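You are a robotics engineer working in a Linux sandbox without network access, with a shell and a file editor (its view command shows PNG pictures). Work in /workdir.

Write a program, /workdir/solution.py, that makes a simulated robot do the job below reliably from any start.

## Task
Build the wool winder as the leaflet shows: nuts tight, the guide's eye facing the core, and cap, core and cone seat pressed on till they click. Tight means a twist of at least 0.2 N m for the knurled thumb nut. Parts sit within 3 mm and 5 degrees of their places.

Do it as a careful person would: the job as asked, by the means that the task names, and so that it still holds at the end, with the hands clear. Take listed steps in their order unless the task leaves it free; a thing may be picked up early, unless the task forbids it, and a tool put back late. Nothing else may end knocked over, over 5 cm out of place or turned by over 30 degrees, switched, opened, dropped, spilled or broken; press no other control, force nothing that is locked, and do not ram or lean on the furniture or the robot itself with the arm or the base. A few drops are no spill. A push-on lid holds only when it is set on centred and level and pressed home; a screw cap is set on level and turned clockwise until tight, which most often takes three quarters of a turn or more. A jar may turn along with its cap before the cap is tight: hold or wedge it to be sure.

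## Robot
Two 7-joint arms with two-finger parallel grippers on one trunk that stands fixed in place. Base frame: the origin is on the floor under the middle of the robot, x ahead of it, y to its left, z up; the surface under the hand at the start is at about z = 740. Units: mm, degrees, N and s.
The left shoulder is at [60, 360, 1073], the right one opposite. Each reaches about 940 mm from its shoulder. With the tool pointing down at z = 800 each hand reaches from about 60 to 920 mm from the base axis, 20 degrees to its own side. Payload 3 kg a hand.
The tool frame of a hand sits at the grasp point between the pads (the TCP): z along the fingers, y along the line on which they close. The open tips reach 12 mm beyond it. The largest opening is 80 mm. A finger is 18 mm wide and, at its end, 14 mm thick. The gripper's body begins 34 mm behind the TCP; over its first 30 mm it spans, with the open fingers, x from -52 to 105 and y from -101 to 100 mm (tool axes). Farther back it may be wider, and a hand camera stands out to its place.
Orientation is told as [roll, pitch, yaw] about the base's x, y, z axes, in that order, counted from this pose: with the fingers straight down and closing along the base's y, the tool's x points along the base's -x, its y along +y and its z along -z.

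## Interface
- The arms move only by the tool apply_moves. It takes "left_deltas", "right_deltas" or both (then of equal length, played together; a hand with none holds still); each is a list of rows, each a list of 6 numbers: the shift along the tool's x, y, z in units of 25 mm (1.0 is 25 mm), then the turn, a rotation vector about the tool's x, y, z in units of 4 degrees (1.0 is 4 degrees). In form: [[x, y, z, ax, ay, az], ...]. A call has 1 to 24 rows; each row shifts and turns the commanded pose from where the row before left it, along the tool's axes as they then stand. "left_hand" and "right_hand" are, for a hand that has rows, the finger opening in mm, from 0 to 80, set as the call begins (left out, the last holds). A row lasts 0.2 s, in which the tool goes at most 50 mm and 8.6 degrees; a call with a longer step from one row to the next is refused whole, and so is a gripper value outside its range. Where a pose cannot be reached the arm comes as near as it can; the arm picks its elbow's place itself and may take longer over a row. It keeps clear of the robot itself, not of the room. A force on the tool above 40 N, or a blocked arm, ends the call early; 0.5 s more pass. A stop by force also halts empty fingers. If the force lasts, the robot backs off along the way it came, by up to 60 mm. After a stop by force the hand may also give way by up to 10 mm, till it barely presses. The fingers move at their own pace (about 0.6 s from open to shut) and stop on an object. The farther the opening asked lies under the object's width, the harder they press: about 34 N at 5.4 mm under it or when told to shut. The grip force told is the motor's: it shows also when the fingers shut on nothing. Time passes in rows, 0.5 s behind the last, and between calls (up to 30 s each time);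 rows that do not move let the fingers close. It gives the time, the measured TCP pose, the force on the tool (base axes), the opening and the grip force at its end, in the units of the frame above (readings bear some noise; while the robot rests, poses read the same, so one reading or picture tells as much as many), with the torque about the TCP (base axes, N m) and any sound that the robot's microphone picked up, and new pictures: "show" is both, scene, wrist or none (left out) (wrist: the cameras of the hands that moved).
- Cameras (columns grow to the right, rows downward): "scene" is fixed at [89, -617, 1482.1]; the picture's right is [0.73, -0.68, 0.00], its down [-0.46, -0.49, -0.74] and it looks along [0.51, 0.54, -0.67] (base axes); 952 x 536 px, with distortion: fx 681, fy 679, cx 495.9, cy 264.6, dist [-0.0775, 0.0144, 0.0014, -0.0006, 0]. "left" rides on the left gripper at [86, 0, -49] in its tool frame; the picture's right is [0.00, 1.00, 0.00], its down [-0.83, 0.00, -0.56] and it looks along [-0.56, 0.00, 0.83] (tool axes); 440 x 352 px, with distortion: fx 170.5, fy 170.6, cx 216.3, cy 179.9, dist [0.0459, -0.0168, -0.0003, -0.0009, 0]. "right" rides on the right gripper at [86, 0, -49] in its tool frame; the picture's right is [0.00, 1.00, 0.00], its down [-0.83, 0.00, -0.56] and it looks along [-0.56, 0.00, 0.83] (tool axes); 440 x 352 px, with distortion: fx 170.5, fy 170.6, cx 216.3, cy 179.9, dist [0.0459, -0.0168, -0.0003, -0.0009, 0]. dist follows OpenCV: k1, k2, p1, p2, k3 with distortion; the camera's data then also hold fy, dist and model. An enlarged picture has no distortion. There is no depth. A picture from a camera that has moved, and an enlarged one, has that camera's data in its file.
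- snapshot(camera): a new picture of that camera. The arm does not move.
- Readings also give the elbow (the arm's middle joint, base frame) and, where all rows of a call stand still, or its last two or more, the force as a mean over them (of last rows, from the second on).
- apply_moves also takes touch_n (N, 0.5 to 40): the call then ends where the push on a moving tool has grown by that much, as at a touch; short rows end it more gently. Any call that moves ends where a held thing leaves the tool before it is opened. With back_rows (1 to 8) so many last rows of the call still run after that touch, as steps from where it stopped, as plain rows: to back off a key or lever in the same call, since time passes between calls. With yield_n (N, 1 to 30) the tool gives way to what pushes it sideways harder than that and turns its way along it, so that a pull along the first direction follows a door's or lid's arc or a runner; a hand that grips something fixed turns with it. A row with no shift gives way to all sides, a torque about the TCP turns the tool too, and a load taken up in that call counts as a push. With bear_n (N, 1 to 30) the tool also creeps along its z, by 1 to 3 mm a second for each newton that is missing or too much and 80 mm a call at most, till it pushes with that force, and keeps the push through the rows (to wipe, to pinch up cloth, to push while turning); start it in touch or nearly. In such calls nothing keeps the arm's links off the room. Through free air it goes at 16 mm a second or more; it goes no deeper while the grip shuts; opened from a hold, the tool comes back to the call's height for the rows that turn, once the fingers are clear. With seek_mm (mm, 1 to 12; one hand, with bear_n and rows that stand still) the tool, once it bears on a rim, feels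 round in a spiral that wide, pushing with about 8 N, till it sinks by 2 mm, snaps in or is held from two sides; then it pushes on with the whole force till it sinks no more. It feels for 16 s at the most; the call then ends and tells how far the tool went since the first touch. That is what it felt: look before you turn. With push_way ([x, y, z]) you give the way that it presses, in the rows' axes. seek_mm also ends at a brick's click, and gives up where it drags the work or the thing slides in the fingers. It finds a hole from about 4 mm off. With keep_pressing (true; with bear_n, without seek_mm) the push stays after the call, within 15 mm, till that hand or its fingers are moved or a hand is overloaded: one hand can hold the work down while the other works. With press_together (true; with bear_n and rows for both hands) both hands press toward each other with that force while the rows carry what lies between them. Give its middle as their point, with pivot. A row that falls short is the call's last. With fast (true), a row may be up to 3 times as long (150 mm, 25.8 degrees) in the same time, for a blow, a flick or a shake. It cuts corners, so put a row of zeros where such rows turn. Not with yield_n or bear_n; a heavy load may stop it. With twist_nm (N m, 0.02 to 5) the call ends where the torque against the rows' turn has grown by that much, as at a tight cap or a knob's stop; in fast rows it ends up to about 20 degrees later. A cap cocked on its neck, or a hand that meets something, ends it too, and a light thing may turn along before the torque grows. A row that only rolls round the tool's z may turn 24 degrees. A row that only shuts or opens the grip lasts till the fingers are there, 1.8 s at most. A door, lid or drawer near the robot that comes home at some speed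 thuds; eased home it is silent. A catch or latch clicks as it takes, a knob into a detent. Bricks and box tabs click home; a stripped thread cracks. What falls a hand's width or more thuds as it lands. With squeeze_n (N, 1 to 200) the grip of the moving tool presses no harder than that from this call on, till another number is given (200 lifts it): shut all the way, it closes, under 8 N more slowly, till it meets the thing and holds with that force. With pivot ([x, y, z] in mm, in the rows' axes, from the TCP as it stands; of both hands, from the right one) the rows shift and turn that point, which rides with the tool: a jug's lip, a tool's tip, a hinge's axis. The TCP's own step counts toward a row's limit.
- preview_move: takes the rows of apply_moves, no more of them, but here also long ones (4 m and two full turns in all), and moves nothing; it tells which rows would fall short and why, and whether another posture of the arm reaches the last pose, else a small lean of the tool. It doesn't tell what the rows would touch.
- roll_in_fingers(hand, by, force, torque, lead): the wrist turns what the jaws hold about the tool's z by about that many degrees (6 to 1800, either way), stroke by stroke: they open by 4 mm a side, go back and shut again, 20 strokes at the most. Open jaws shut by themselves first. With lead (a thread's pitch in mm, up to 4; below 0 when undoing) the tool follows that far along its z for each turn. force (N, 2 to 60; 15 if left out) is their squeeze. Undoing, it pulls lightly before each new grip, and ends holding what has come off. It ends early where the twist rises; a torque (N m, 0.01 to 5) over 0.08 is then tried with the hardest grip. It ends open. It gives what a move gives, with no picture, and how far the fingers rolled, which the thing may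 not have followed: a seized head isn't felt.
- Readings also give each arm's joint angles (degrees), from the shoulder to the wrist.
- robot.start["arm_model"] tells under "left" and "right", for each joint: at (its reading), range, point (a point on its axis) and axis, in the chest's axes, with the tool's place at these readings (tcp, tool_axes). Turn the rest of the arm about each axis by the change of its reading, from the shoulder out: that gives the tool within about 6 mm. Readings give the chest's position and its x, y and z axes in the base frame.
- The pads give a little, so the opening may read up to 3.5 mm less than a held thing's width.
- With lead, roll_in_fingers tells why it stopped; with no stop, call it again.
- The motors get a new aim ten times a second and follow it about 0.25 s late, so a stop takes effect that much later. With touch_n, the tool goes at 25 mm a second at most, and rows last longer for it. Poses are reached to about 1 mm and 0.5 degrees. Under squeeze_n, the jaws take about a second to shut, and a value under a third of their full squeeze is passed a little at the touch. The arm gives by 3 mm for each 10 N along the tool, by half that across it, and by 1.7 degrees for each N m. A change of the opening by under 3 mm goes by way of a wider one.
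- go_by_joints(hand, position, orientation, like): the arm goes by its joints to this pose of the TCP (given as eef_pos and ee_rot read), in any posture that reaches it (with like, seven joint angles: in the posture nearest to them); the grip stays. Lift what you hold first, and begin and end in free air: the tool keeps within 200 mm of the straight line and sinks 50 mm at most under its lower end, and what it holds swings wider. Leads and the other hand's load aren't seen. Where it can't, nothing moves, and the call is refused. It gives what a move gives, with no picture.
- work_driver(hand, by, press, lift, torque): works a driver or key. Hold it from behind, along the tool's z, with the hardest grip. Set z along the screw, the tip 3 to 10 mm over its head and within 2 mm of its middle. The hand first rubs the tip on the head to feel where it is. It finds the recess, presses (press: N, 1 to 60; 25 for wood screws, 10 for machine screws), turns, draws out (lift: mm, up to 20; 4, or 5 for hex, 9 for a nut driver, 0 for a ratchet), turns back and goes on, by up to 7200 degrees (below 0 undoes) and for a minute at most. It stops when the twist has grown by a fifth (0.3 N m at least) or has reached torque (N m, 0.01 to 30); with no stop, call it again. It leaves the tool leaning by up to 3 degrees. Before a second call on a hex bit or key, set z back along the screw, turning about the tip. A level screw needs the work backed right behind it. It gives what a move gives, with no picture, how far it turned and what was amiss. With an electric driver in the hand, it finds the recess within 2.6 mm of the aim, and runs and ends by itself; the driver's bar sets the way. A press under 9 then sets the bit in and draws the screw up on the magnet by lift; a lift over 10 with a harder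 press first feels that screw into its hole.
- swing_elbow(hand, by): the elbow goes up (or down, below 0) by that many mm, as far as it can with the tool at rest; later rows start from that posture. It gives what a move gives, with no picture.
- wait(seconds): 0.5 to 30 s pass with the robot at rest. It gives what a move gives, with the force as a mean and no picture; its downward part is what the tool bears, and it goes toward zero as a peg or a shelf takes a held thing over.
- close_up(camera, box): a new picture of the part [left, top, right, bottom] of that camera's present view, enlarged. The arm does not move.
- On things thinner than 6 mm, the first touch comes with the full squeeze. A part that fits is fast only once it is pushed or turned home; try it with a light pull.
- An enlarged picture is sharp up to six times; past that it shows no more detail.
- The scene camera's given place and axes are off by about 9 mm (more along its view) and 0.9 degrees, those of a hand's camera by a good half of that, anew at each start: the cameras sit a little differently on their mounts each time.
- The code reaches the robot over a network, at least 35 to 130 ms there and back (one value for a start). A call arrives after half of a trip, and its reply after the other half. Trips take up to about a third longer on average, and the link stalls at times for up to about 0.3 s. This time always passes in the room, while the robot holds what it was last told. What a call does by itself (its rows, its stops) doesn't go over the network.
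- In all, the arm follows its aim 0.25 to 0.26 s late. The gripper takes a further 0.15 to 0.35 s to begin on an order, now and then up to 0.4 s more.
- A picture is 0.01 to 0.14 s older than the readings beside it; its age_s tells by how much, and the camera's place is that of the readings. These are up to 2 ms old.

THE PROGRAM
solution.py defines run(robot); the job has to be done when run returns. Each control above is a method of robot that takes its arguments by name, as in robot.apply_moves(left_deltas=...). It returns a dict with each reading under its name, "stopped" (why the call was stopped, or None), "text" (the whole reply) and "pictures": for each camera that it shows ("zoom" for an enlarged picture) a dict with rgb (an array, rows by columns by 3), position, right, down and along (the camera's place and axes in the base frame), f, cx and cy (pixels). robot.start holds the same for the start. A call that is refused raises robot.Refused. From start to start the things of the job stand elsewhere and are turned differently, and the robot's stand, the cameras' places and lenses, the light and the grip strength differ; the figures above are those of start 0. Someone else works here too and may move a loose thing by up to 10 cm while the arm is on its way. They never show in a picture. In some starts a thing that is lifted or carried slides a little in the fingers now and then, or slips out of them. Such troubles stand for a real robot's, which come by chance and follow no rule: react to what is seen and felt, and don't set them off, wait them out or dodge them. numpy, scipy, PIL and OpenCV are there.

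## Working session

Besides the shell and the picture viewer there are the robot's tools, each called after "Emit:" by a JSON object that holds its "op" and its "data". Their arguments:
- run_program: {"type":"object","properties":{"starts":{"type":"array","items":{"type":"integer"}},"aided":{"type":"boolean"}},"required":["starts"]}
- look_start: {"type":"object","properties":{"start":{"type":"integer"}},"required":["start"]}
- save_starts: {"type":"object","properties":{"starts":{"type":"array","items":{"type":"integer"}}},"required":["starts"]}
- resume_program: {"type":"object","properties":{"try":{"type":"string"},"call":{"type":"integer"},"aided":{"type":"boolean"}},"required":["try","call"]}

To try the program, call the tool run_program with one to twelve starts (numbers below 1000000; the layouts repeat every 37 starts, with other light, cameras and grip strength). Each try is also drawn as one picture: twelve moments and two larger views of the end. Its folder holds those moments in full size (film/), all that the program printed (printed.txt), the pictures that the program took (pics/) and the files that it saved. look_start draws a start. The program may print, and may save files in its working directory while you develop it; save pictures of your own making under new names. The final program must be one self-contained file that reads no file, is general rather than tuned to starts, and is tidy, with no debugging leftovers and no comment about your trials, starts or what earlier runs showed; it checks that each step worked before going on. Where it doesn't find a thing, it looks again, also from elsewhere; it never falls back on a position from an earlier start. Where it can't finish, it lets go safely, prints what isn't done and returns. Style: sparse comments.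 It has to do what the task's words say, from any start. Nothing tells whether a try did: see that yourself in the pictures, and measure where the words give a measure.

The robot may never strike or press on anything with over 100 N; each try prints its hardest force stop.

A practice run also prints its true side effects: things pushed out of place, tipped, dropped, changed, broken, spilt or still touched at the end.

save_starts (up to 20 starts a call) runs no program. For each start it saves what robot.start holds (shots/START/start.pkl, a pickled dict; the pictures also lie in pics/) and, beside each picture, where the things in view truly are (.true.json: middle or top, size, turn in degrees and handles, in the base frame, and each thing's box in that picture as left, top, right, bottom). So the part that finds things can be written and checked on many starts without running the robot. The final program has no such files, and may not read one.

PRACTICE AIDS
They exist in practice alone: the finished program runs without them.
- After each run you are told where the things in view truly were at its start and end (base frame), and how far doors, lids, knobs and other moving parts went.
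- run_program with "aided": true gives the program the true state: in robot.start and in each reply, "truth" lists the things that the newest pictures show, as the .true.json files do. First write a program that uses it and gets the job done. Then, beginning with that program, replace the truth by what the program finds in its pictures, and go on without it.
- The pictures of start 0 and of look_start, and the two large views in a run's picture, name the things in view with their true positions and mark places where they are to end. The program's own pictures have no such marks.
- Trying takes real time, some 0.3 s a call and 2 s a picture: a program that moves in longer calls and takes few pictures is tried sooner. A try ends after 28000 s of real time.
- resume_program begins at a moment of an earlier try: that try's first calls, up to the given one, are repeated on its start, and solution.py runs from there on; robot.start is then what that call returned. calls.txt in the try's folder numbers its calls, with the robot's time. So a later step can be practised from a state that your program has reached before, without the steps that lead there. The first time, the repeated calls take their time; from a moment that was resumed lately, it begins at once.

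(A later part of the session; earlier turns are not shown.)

View /tmp/a.png

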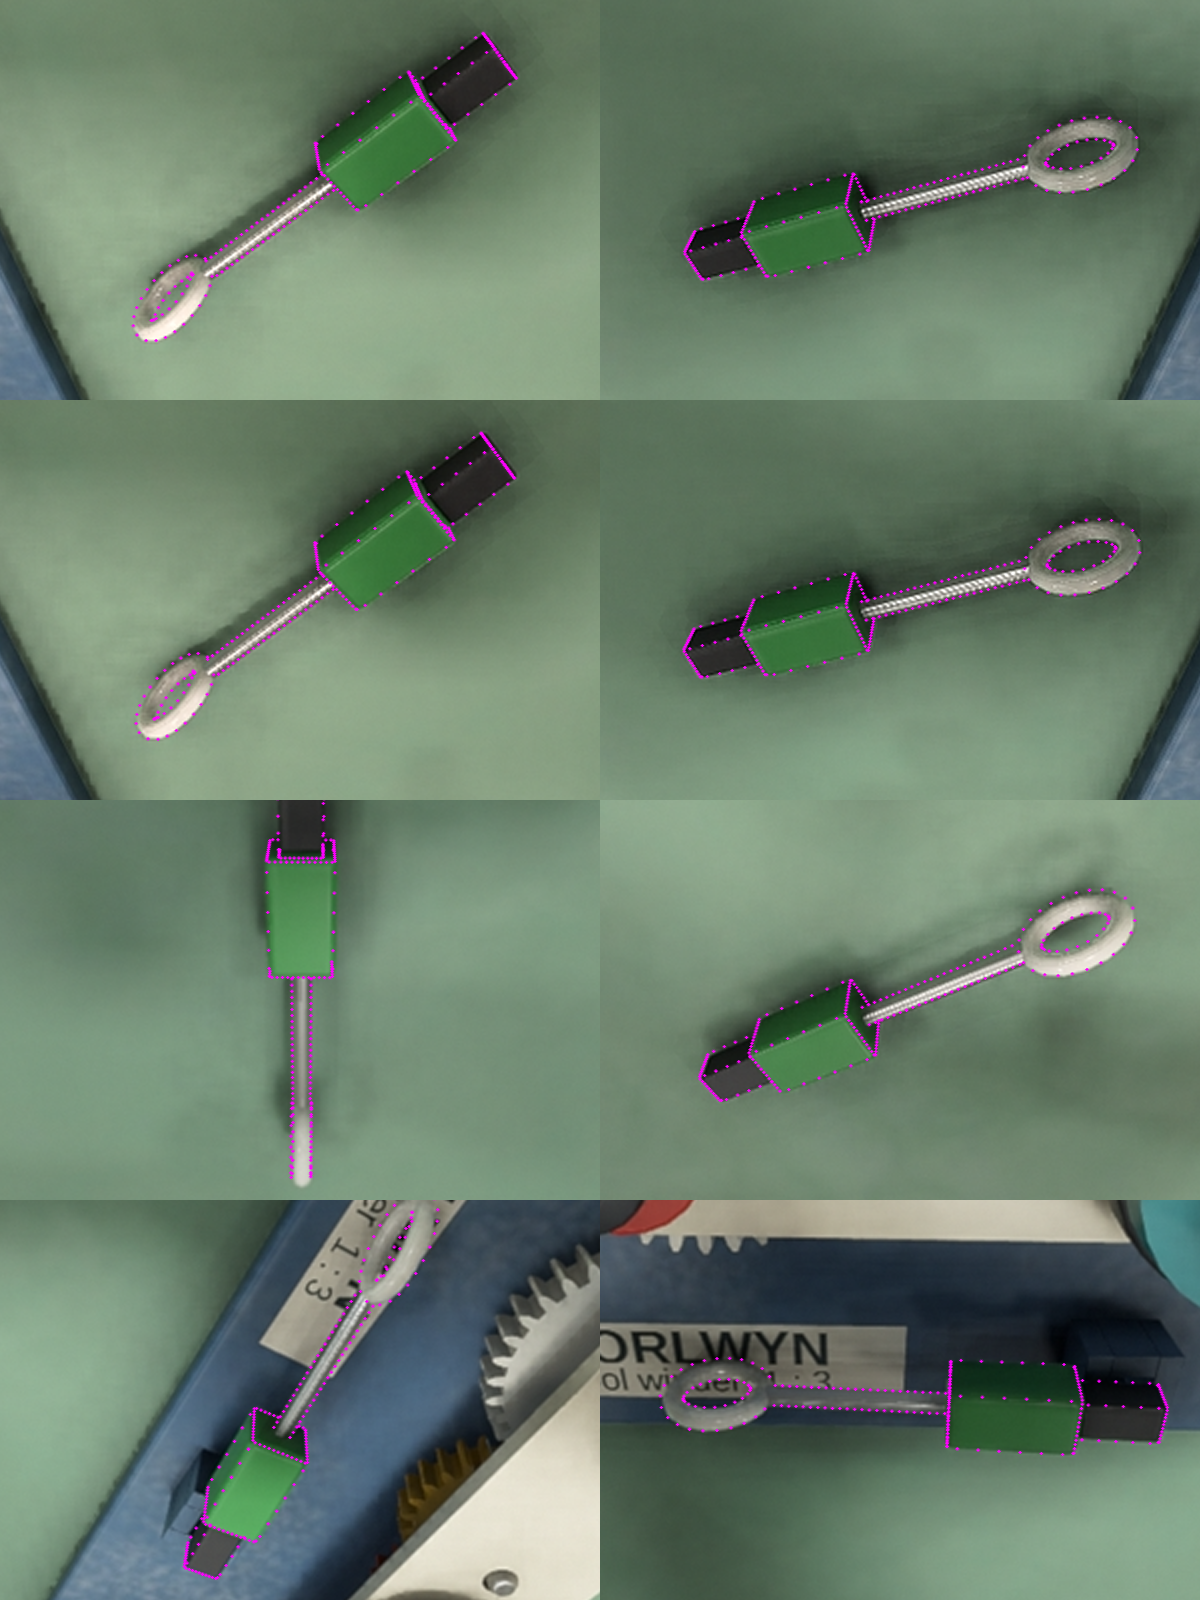

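```bash
cd /workdir/dev; wc -l m_*.py; cat m_geo.py m_models.py
```

```text
   228 m_arm.py
   243 m_geo.py
   710 m_job.py
   195 m_models.py
   279 m_vision.py
   551 m_world.py
  2206 total
import contextlib
import copy
import functools
import itertools
from collections import namedtuple

import cv2
import numpy as np
from scipy import ndimage
from scipy.spatial import ConvexHull
from scipy.spatial.transform import Rotation

UP = np.array([0.0, 0.0, 1.0])
TOOL_DOWN = np.diag([-1.0, 1.0, -1.0])


# ---------------------------------------------------------------- geometry

def norm(v):
    return float(np.sqrt(np.dot(v, v)))


def unit(v):
    v = np.asarray(v, float)
    return v / np.sqrt((v * v).sum(-1, keepdims=True) + 1e-18)


def turn(vector):
    """Rotation matrix of a rotation vector in degrees."""
    return cv2.Rodrigues(np.radians(np.asarray(vector, float)))[0]


def turn_of(R):
    return np.degrees(Rotation.from_matrix(R).as_rotvec())


def rot_z(angle):
    return turn([0, 0, angle])


def by_first(entry):
    return entry[0]


def wrap(angle, period=360.0):
    return (angle + period / 2) % period - period / 2


def heading(v):
    return float(np.degrees(np.arctan2(v[1], v[0])))


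def angle_between(a, b):
    return float(np.degrees(np.arccos(np.clip(unit(a) @ unit(b), -1, 1))))


def swing(a, b):
    """The least rotation that takes direction a to direction b."""
    axis = np.cross(a, b)
    if norm(axis) < 1e-9:
        axis = np.cross(a, [0.6, 0.8, 0.1])
    return turn(unit(axis) * angle_between(a, b))


class Pose:
    def __init__(self, p=(0, 0, 0), R=None):
        self.p = np.array(p, float)
        self.R = np.eye(3) if R is None else np.array(R, float)

    def __matmul__(self, other):
        return Pose(self(other.p), self.R @ other.R)

    def __call__(self, points):
        return np.asarray(points, float) @ self.R.T + self.p

    @property
    def inv(self):
        return Pose(-self.R.T @ self.p, self.R.T)

    @property
    def axis(self):
        return self.R[:, 2]

    @property
    def yaw(self):
        return heading(self.R[:, 0])

    def shifted(self, d):
        return Pose(self.p + d, self.R)

    def raised(self, dz):
        return self.shifted(UP * dz)

    def turned(self, vector, about=None):
        about = self.p if about is None else about
        Q = turn(vector)
        return Pose(about + Q @ (self.p - about), Q @ self.R)


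def polygon(radius, sides, at=(0, 0), phase=0.0):
    a = np.radians(phase) + np.arange(sides) * 2 * np.pi / sides
    return np.c_[at[0] + radius * np.cos(a), at[1] + radius * np.sin(a)]


def rectangle(x0, x1, y0, y1):
    return np.array([[x0, y0], [x1, y0], [x1, y1], [x0, y1]], float)


def at_height(xy, z):
    return np.c_[xy, np.full(len(xy), float(z))]


def patch(a, b, c, d, step):
    across = np.linspace(0, 1, int(max(norm(b - a), norm(d - c)) / step) + 2)[:, None]
    along = np.linspace(0, 1, int(max(norm(c - a), norm(d - b)) / step) + 2)[:, None, None]
    return ((a + across * (b - a)) * (1 - along) + (c + across * (d - c)) * along).reshape(-1, 3)


def thinned(points, cell):
    return points[np.unique(np.round(points / cell) @ [1, 1e4, 1e8], return_index=True)[1]]


class Shape:
    """A body of convex pieces, with the edges that a camera sees on it."""

    def __init__(self):
        self.points, self.tangents, self.cones, self.pieces = [], [], [], []
        self.wire = None

    def line(self, a, b, n=6):
        a, b = np.array(a, float), np.array(b, float)
        self.points.append(a + np.outer((np.arange(n) + 0.5) / n, b - a))
        self.tangents.append(np.tile(unit(b - a), (n, 1)))
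        return self

    def outline(self, xy, z, n=6):
        corners = at_height(xy, z)
        for a, b in zip(corners, np.roll(corners, -1, 0)):
            self.line(a, b, n)
        return self

    def ring(self, r, z, at=(0, 0), n=36):
        self.points.append(at_height(polygon(r, n, at), z))
        self.tangents.append(at_height(polygon(1, n, phase=90), 0))
        return self

    def solid(self, xy, z0, z1):
        self.pieces.append(np.r_[at_height(xy, z0), at_height(xy, z1)])
        return self

    def prism(self, xy, z0, z1, n=6, foot=True):
        self.outline(xy, z1, n)
        if foot:
            self.outline(xy, z0, n)
        for x, y in xy:
            self.line((x, y, z0), (x, y, z1), max(2, n // 2))
        return self.solid(xy, z0, z1)

    def cone(self, r0, z0, r1, z1, at=(0, 0), n=8):
        self.cones += [(r0, z0, r1, z1, *at, (k // 2 + 0.5) / n) for k in range(2 * n)]
        self.pieces.append(np.r_[at_height(polygon(r0, 20, at), z0), at_height(polygon(r1, 20, at), z1)])
        return self

    def drum(self, r, z0, z1, at=(0, 0), n=36, foot=True):
        if foot:
            self.ring(r, z0, at, n)
        return self.ring(r, z1, at, n).cone(r, z0, r, z1, at, max(3, n // 5))

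    def hoop(self, radius, thickness, z, n=12):
        """An upright ring of round wire."""
        spokes, section = np.insert(polygon(1, 2 * n), 1, 0, 1), polygon(0.45 * thickness, 6)
        self.wire = UP * z + radius * spokes, np.cross(spokes, [0, 1, 0]), thickness / 2
        cuts = [UP * z + np.outer(radius + section[:, 0], spoke) + np.outer(section[:, 1], [0, 1, 0])
                for spoke in spokes[::2]]
        self.pieces += [np.r_[cuts[k - 1], cuts[k]] for k in range(n)]
        return self

    def fixed_edges(self):
        return np.vstack(self.points), np.vstack(self.tangents)

    def edges(self, eye):
        """Points on the edges and on the outlines seen from the eye, and their tangents."""
        if not self.cones:
            return self.fixed_edges
        r0, z0, r1, z1, x, y, share = np.array(self.cones).T
        reach = r0 + (r1 - r0) * (eye[2] - z0) / (z1 - z0)
        spread = np.arccos(np.clip(reach / np.maximum(np.hypot(eye[0] - x, eye[1] - y), 1e-6), -1, 1))
        a = np.arctan2(eye[1] - y, eye[0] - x) + spread * np.resize([1, -1], len(x))
        low = np.stack([x + r0 * np.cos(a), y + r0 * np.sin(a), z0], 1)
        along = np.stack([(r1 - r0) * np.cos(a), (r1 - r0) * np.sin(a), z1 - z0], 1)
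        tangents = unit(along) * (np.sin(spread) > 1e-3)[:, None]
        edges = [self.fixed_edges, (low + share[:, None] * along, tangents)]
        if self.wire:
            middle, tangents, r = self.wire
            edges += [(middle + side * unit(np.cross(tangents, eye - middle)), tangents) for side in (r, -r)]
        return tuple(map(np.vstack, zip(*edges)))

    def faces(self):
        """The planes of all pieces, and where each piece's planes begin."""
        planes = [np.unique(ConvexHull(piece).equations.round(3), axis=0) for piece in self.pieces]
        return np.vstack(planes).astype(np.float32), np.cumsum([0] + [len(p) for p in planes])

    def balls(self):
        centres = np.array([piece.mean(0) for piece in self.pieces])
        return centres, np.array([np.linalg.norm(p - c, axis=1).max() for p, c in zip(self.pieces, centres)])

    def corners(self):
        return np.vstack(self.pieces)

    def hides(self, points, eye, slack=0.25):
        hidden = np.zeros(len(points), bool)
        if not len(points) or not self.pieces:
            return hidden
        (planes, starts), (centres, radii) = self.faces, self.balls
        sight = points - eye
        toward = unit(sight) @ (centres - eye).T
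        crossed = (toward ** 2 > ((centres - eye) ** 2).sum(1) - radii ** 2).any(0)
        far = planes[:, :3] @ eye + planes[:, 3] + slack
        scaled, sight = (planes[:, :3] / -far[:, None]).astype(np.float32), sight.T.astype(np.float32)
        for i in np.flatnonzero(crossed):
            w, front = scaled[starts[i]:starts[i + 1]] @ sight, far[starts[i]:starts[i + 1]] > 0
            hidden |= w[front].min(0, initial=1e9) > w[~front].max(0, initial=1)
        return hidden

    def distance(self, points):
        """A lower bound of each point's distance from the body."""
        planes, starts = self.faces
        d = planes[:, :3] @ points.T.astype(np.float32) + planes[:, 3:]
        return np.min([d[a:b].max(0) for a, b in zip(starts, starts[1:])], 0)

    def cloud(self, step):
        """Points on the surface, about a step apart."""
        points = []
        for piece in self.pieces:
            low, high = np.split(piece, 2)
            for a, b, c, d in zip(low, np.roll(low, -1, 0), high, np.roll(high, -1, 0)):
                for face in ((a, b, c, d), (a, b, low.mean(0), low.mean(0)), (c, d, high.mean(0), high.mean(0))):
                    points.append(patch(*face, step))
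        return thinned(np.vstack(points), 0.6 * step)


# ---------------------------------------------------------------- the winder's parts

TABLE = 740.0
PLATE = 12.0
STUD_1, AXLE_A, AXLE_B, AXLE_C, STUD_2 = (-55, 0), (0, 0), (60.7, 0), (97.3, 0), (151.2, 0)
PEG, TENSION_STUD, SOCKET = (231.6, 0), (186.3, -65.3), (97.3, -70.3)
BASE_OUTLINE = rectangle(-84.1, 265.8, -94.8, 44.3)
COVER_OUTLINE = rectangle(-70.3, 166.4, -26.1, 26.1)
LABEL = rectangle(-58.9, 45.6, -84.5, -62.1)

# where the fingers can close: a line from z0 to z1, the width there and the ways to close
Hold = namedtuple('Hold', 'z0 z1 width at turns', defaults=((0, 0), tuple(range(0, 360, 15))))


class Kind:
    def __init__(self, name, shape, colours='', holds=(), count=1, period=0, tone=(0, 9), flips=False,
                 clarity=1.0, step=3.5):
        self.name, self.shape, self.holds, self.count = name, shape, holds, count
        self.colours, self.trim = (names.split() for names in colours.partition('+')[::2])
        self.period, self.tone, self.flips, self.clarity = period, tone, flips, clarity
        self.round = period < 180
        self.corners, self.cloud = shape.corners, shape.cloud(step)
        self.middle = (self.corners.min(0) + self.corners.max(0)) / 2
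        self.radius = np.linalg.norm(self.corners - self.middle, axis=1).max()
        self.height = self.corners[:, 2].max()
        sides = np.sort(np.ptp(self.corners, axis=0))
        self.areas = 0.6 * sides[0] * sides[1], sides[1] * sides[2]

    def resting(self, R, level=TABLE):
        return Pose([0, 0, level - (self.corners @ R[2]).min()], R)

    def mass(self):
        weights = [ConvexHull(piece).volume for piece in self.shape.pieces]
        return np.average([piece.mean(0) for piece in self.shape.pieces], 0, weights)

    def rests(self):
        """The ways in which it can lie on a flat surface, the usual one first."""
        hull, mass = ConvexHull(self.corners), self.mass
        ups = []
        for face, corners in zip(hull.equations, self.corners[hull.simplices]):
            foot = mass - face[:3] * (face[:3] @ mass + face[3])
            share = np.linalg.lstsq(np.r_[corners.T, [[1, 1, 1]]], np.r_[foot, 1], rcond=None)[0]
            up = np.array([np.hypot(*face[:2]), 0, -face[2]]) if self.round else -face[:3]
            if share.min() > -0.12 and all(angle_between(up, other) > 9 for other in ups):
                ups.append(up)
        return [swing(up, UP) for up in sorted(ups, key=lambda up: -up[2]) if not (self.flips and up[2] < -0.5)]


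def tube(radius, height, bore):
    return Shape().drum(radius, 0, height).ring(bore, height, n=24)


def gear(teeth, tip, hub, hexagon):
    shape = Shape().solid(polygon(tip - 2, 24), 0, 10)
    for k in range(teeth):
        Q = rot_z(360 * k / teeth)
        for side in (1, -1):
            shape.line(Q @ [tip - 3.2, side * 1.58, 10], Q @ [tip - 0.3, side * 0.83, 10], 2)
        shape.line(Q @ [tip, -0.83, 10], Q @ [tip, 0.83, 10], 1)
    if hexagon:
        return shape.drum(hub, 10, 32).prism(polygon(9.35, 6, phase=30), 32, 44).ring(4.05, 44, n=24)
    return shape.drum(hub, 10, 22).ring(4.05, 22, n=24)


def spring_shape():
    shape = tube(6.55, 17.6, 4.7)
    for k in range(5):
        shape.ring(6.55, 1.6 + 3.2 * k, n=18)
    return shape


def cover_shape():
    shape = Shape().prism(COVER_OUTLINE, 0, 6, 30)
    for at, r in ((STUD_1, 3.47), (AXLE_A, 11.57), (AXLE_B, 4.44), (AXLE_C, 11.57), (STUD_2, 3.47)):
        shape.ring(r, 6, at, 24)
    return shape


def crank_shape():
    knob = (44.3, 0)
    shape = tube(14.42, 23.9, 4.3).prism(rectangle(12, 51.6, -7.5, 7.5), 17.5, 23.2, 12)
    shape.cone(5.6, 23.2, 10, 32, knob, 3).cone(10, 32, 10, 56.1, knob)
    return shape.cone(10, 56.1, 8, 57.5, knob, 2).ring(8, 57.5, knob, 24)


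def guide_shape():
    shape = Shape().prism(rectangle(-7.45, 7.45, -7.45, 7.45), 18.7, 47.3, 12).cone(2.4, 47.3, 2.4, 90, n=24)
    return shape.prism(rectangle(-4.9, 4.9, -4.9, 4.9), 0, 18.7, 10).hoop(10.85, 5.4, 103.5)


def fittings_shape():
    shape = Shape().outline(LABEL, PLATE - 0.3, 20).solid(LABEL, PLATE - 1, PLATE - 0.6)
    for at, r, top in ((STUD_1, 3, 59.1), (AXLE_A, 4, 79.7), (AXLE_B, 4, 45.6), (AXLE_C, 4, 55.6),
                       (STUD_2, 3, 59.1), (PEG, 5, 25.2), (TENSION_STUD, 3, 75.1)):
        shape.cone(r, PLATE, r, top - 0.4, at, 12).ring(r - 1.15, top, at, 14)
    for at in (AXLE_A, AXLE_B, AXLE_C):
        shape.ring(6.85, 13.6, at, 20).solid(polygon(6.85, 10, at), PLATE, 13.4)
    shape.drum(10.9, PLATE, 23.7, TENSION_STUD).prism(rectangle(-11, 11, -11, 11) + SOCKET, PLATE, 29.6)
    shape.outline(rectangle(-5.35, 5.35, -5.35, 5.35) + SOCKET, 29.6)
    return shape.solid(rectangle(-108, -84, -39, -11), 0, 8).solid(rectangle(266, 290, -39, -11), 0, 8)


def rack_shape():
    shape = Shape().prism(rectangle(-30.1, 30.1, -20.3, 147), 0, 7, 20).prism(rectangle(-11, 11, -11, 11), 7, 25)
    shape.drum(2.4, 7, 20, (0, 39), 12).drum(3.65, 7, 28, (0, 80.5), 12)
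    return shape.prism(rectangle(-14, 14, 121, 130.5), 7, 24)


def stand_shape():
    shape = Shape().solid(rectangle(-28, 132, -5, 5), 0, 14)
    return shape.solid(rectangle(-34.5, -21.5, -35, 35), 0, 14).solid(rectangle(125.5, 138.5, -35, 35), 0, 14)


def leaflet_shape():
    shape = Shape()
    shape.pieces.append(np.r_[at_height(rectangle(-212, 212, -2, 200), 0),
                              at_height(rectangle(-212, 212, 130, 200), 275)])
    return shape


BLACK, GREY, WHITE = (0, 0.62), (0.35, 1.6), (0.7, 9)
WHITE_GEAR = Kind('white gear', gear(36, 37.85, 11, True), 'plain', [Hold(11, 32, 22)], period=60, tone=WHITE)
YELLOW_GEAR = Kind('yellow gear', gear(24, 25.8, 9, False), 'yellow', [Hold(11, 22, 18), Hold(0, 10, 51)],
                   period=15)
ORANGE_GEAR = Kind('orange gear', gear(12, 13.8, 11, True), 'red wood', [Hold(11, 32, 22), Hold(0, 10, 27)], period=60)
SPACER = Kind('spacer', tube(8, 25, 3.45), 'plain', [Hold(0, 25, 16)], 2, tone=BLACK, flips=True)
COVER = Kind('gear cover', cover_shape(), 'plain', [Hold(0, 6, 52.2, (u, 0), (0, 180)) for u in (48, 36, 60, 24, 76)],
             period=360, tone=WHITE, flips=True, step=5)
NUT = Kind('thumb nut', Shape().cone(7.6, 0, 7.6, 5.2, n=3).ring(7.6, 0).ring(3.1, 0, n=24).drum(13.35, 5.2, 16.2)
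           .ring(3.3, 16.2, n=24), 'plain', [Hold(5.2, 16.2, 26.5)], 3, tone=GREY)
CRANK = Kind('crank', crank_shape(), 'red + plain', [Hold(0, 24, 29), Hold(32, 56, 20, (44.3, 0))], period=360)
PLATTER = Kind('platter', Shape().drum(14.25, 0, 12.5).drum(26.9, 12.5, 20.85).drum(11.45, 20.85, 38.6)
               .cone(11.45, 38.6, 9.25, 41.3, n=2).ring(9.25, 41.3), 'plain',
               [Hold(22, 38.6, 23), Hold(0, 12, 28.5), Hold(12.5, 20.85, 54)], tone=BLACK)
CAP = Kind('axle cap', Shape().drum(8.95, 0, 13).cone(8.95, 13, 5, 16, n=3).ring(5, 16, n=24), 'plain',
           [Hold(0, 13, 18)], tone=BLACK)
CORE = Kind('core', Shape().drum(26, 0, 7.9).drum(16.9, 7.9, 20.1).cone(16.9, 20.1, 14.45, 80.4, n=20)
            .ring(14.45, 80.4).cone(14.45, 80.4, 12, 82, n=1), 'teal',
            [Hold(55, 80, 30), Hold(9, 40, 33.5), Hold(0, 7.9, 52)])
DISC = Kind('tension disc', Shape().solid(polygon(6, 12), 0, 9.05).drum(14, 1.2, 7.85).ring(3.55, 9.1, n=24),
            'plain', [Hold(1.2, 7.85, 28)], 2, tone=WHITE, flips=True)
SPRING = Kind('tension spring', spring_shape(), 'plain', [Hold(0, 17.6, 13)], tone=GREY, flips=True,
              clarity=0.7)
CONE = Kind('cone seat', Shape().drum(25, 0, 15.2).cone(25, 15.2, 23, 26.4, n=5).cone(23, 26.4, 14.45, 35.75, n=5)
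            .ring(14.45, 35.75), 'plain', [Hold(0, 18, 50)], tone=GREY, clarity=0.8)
GUIDE = Kind('yarn guide', guide_shape(), 'green + plain',
             [Hold(91, 116, 5.4, (0, 0), (0, 180)), Hold(19, 47, 15, (0, 0), (0, 90, 180, 270))], period=180)
SOCKET_RIM = Kind('socket', Shape().outline(polygon(9.75, 6, phase=30), 0, 14).solid(polygon(14, 6), 1, 2), period=60)
FITTINGS = fittings_shape()
BASE = Kind('base', fittings_shape().outline(BASE_OUTLINE, PLATE - 0.8, 60).solid(BASE_OUTLINE, 0, PLATE - 0.6),
            'blue', period=360, step=4)
RACK = Kind('rack', rack_shape(), 'wood', period=360, step=5)
STAND = Kind('stand', stand_shape(), 'wood', period=360, step=5)
LEAFLET = Kind('leaflet', leaflet_shape(), 'plain blue teal green red yellow wood', period=360, step=5)
WALL = Kind('wall', Shape().solid(rectangle(-950, 950, 200, 215), 699, 700), step=5)
PARTS = (WHITE_GEAR, YELLOW_GEAR, ORANGE_GEAR, SPACER, COVER, NUT, CRANK, PLATTER, CAP, CORE, DISC, SPRING, CONE,
         GUIDE)


def alikes(kind):
    return next((group for group in ((NUT, DISC), (SPACER, CAP, SPRING)) if kind in group), (kind,))


class Seat:
    """A part's place on the base: its height there, and the height at which it first meets the work."""

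    def __init__(self, kind, at, height, entry, finish=None, drop=0.0):
        self.kind, self.at, self.height, self.entry, self.finish, self.drop = kind, at, height, entry, finish, drop
        self.thing, self.done = None, False

    def covers(self, other):
        under_cover = other.at[1] == 0 and other.at != PEG
        return self.height > other.height and (self.at == other.at or other.height <= 37 <= self.height
                                               and under_cover and self.at[1] == 0)


def leaflet_steps():
    return [Seat(WHITE_GEAR, AXLE_A, 14, 79.7), Seat(YELLOW_GEAR, AXLE_B, 14, 45.6), Seat(ORANGE_GEAR, AXLE_C, 14, 55.6),
            Seat(SPACER, STUD_1, 12, 59.1), Seat(SPACER, STUD_2, 12, 59.1), Seat(COVER, AXLE_A, 37, 79.7),
            Seat(NUT, STUD_1, 43, 59.1, 'screw'), Seat(NUT, STUD_2, 43, 59.1, 'screw'),
            Seat(CRANK, AXLE_A, 46, 79.7), Seat(PLATTER, AXLE_C, 46, 58),
            Seat(CAP, AXLE_A, 70.5, 79.7, 'press'), Seat(CORE, AXLE_C, 67, 87.3, 'press'),
            Seat(DISC, TENSION_STUD, 24, 75.1, drop=6.5), Seat(DISC, TENSION_STUD, 33, 75.1),
            Seat(SPRING, TENSION_STUD, 42, 75.1), Seat(NUT, TENSION_STUD, 59.6, 75.1, 'screw'),
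            Seat(CONE, PEG, 12, 25.2, 'press'), Seat(GUIDE, SOCKET, 12, 29.6)]


# the gear whose turn decides how a part must be turned, and the part's step: a tooth or a side of the hexagon
KEYED = {YELLOW_GEAR: (WHITE_GEAR, 15), ORANGE_GEAR: (YELLOW_GEAR, 30), CRANK: (WHITE_GEAR, 60),
         PLATTER: (ORANGE_GEAR, 60)}
TOOTH = {WHITE_GEAR: 10, YELLOW_GEAR: 15, ORANGE_GEAR: 30}
```

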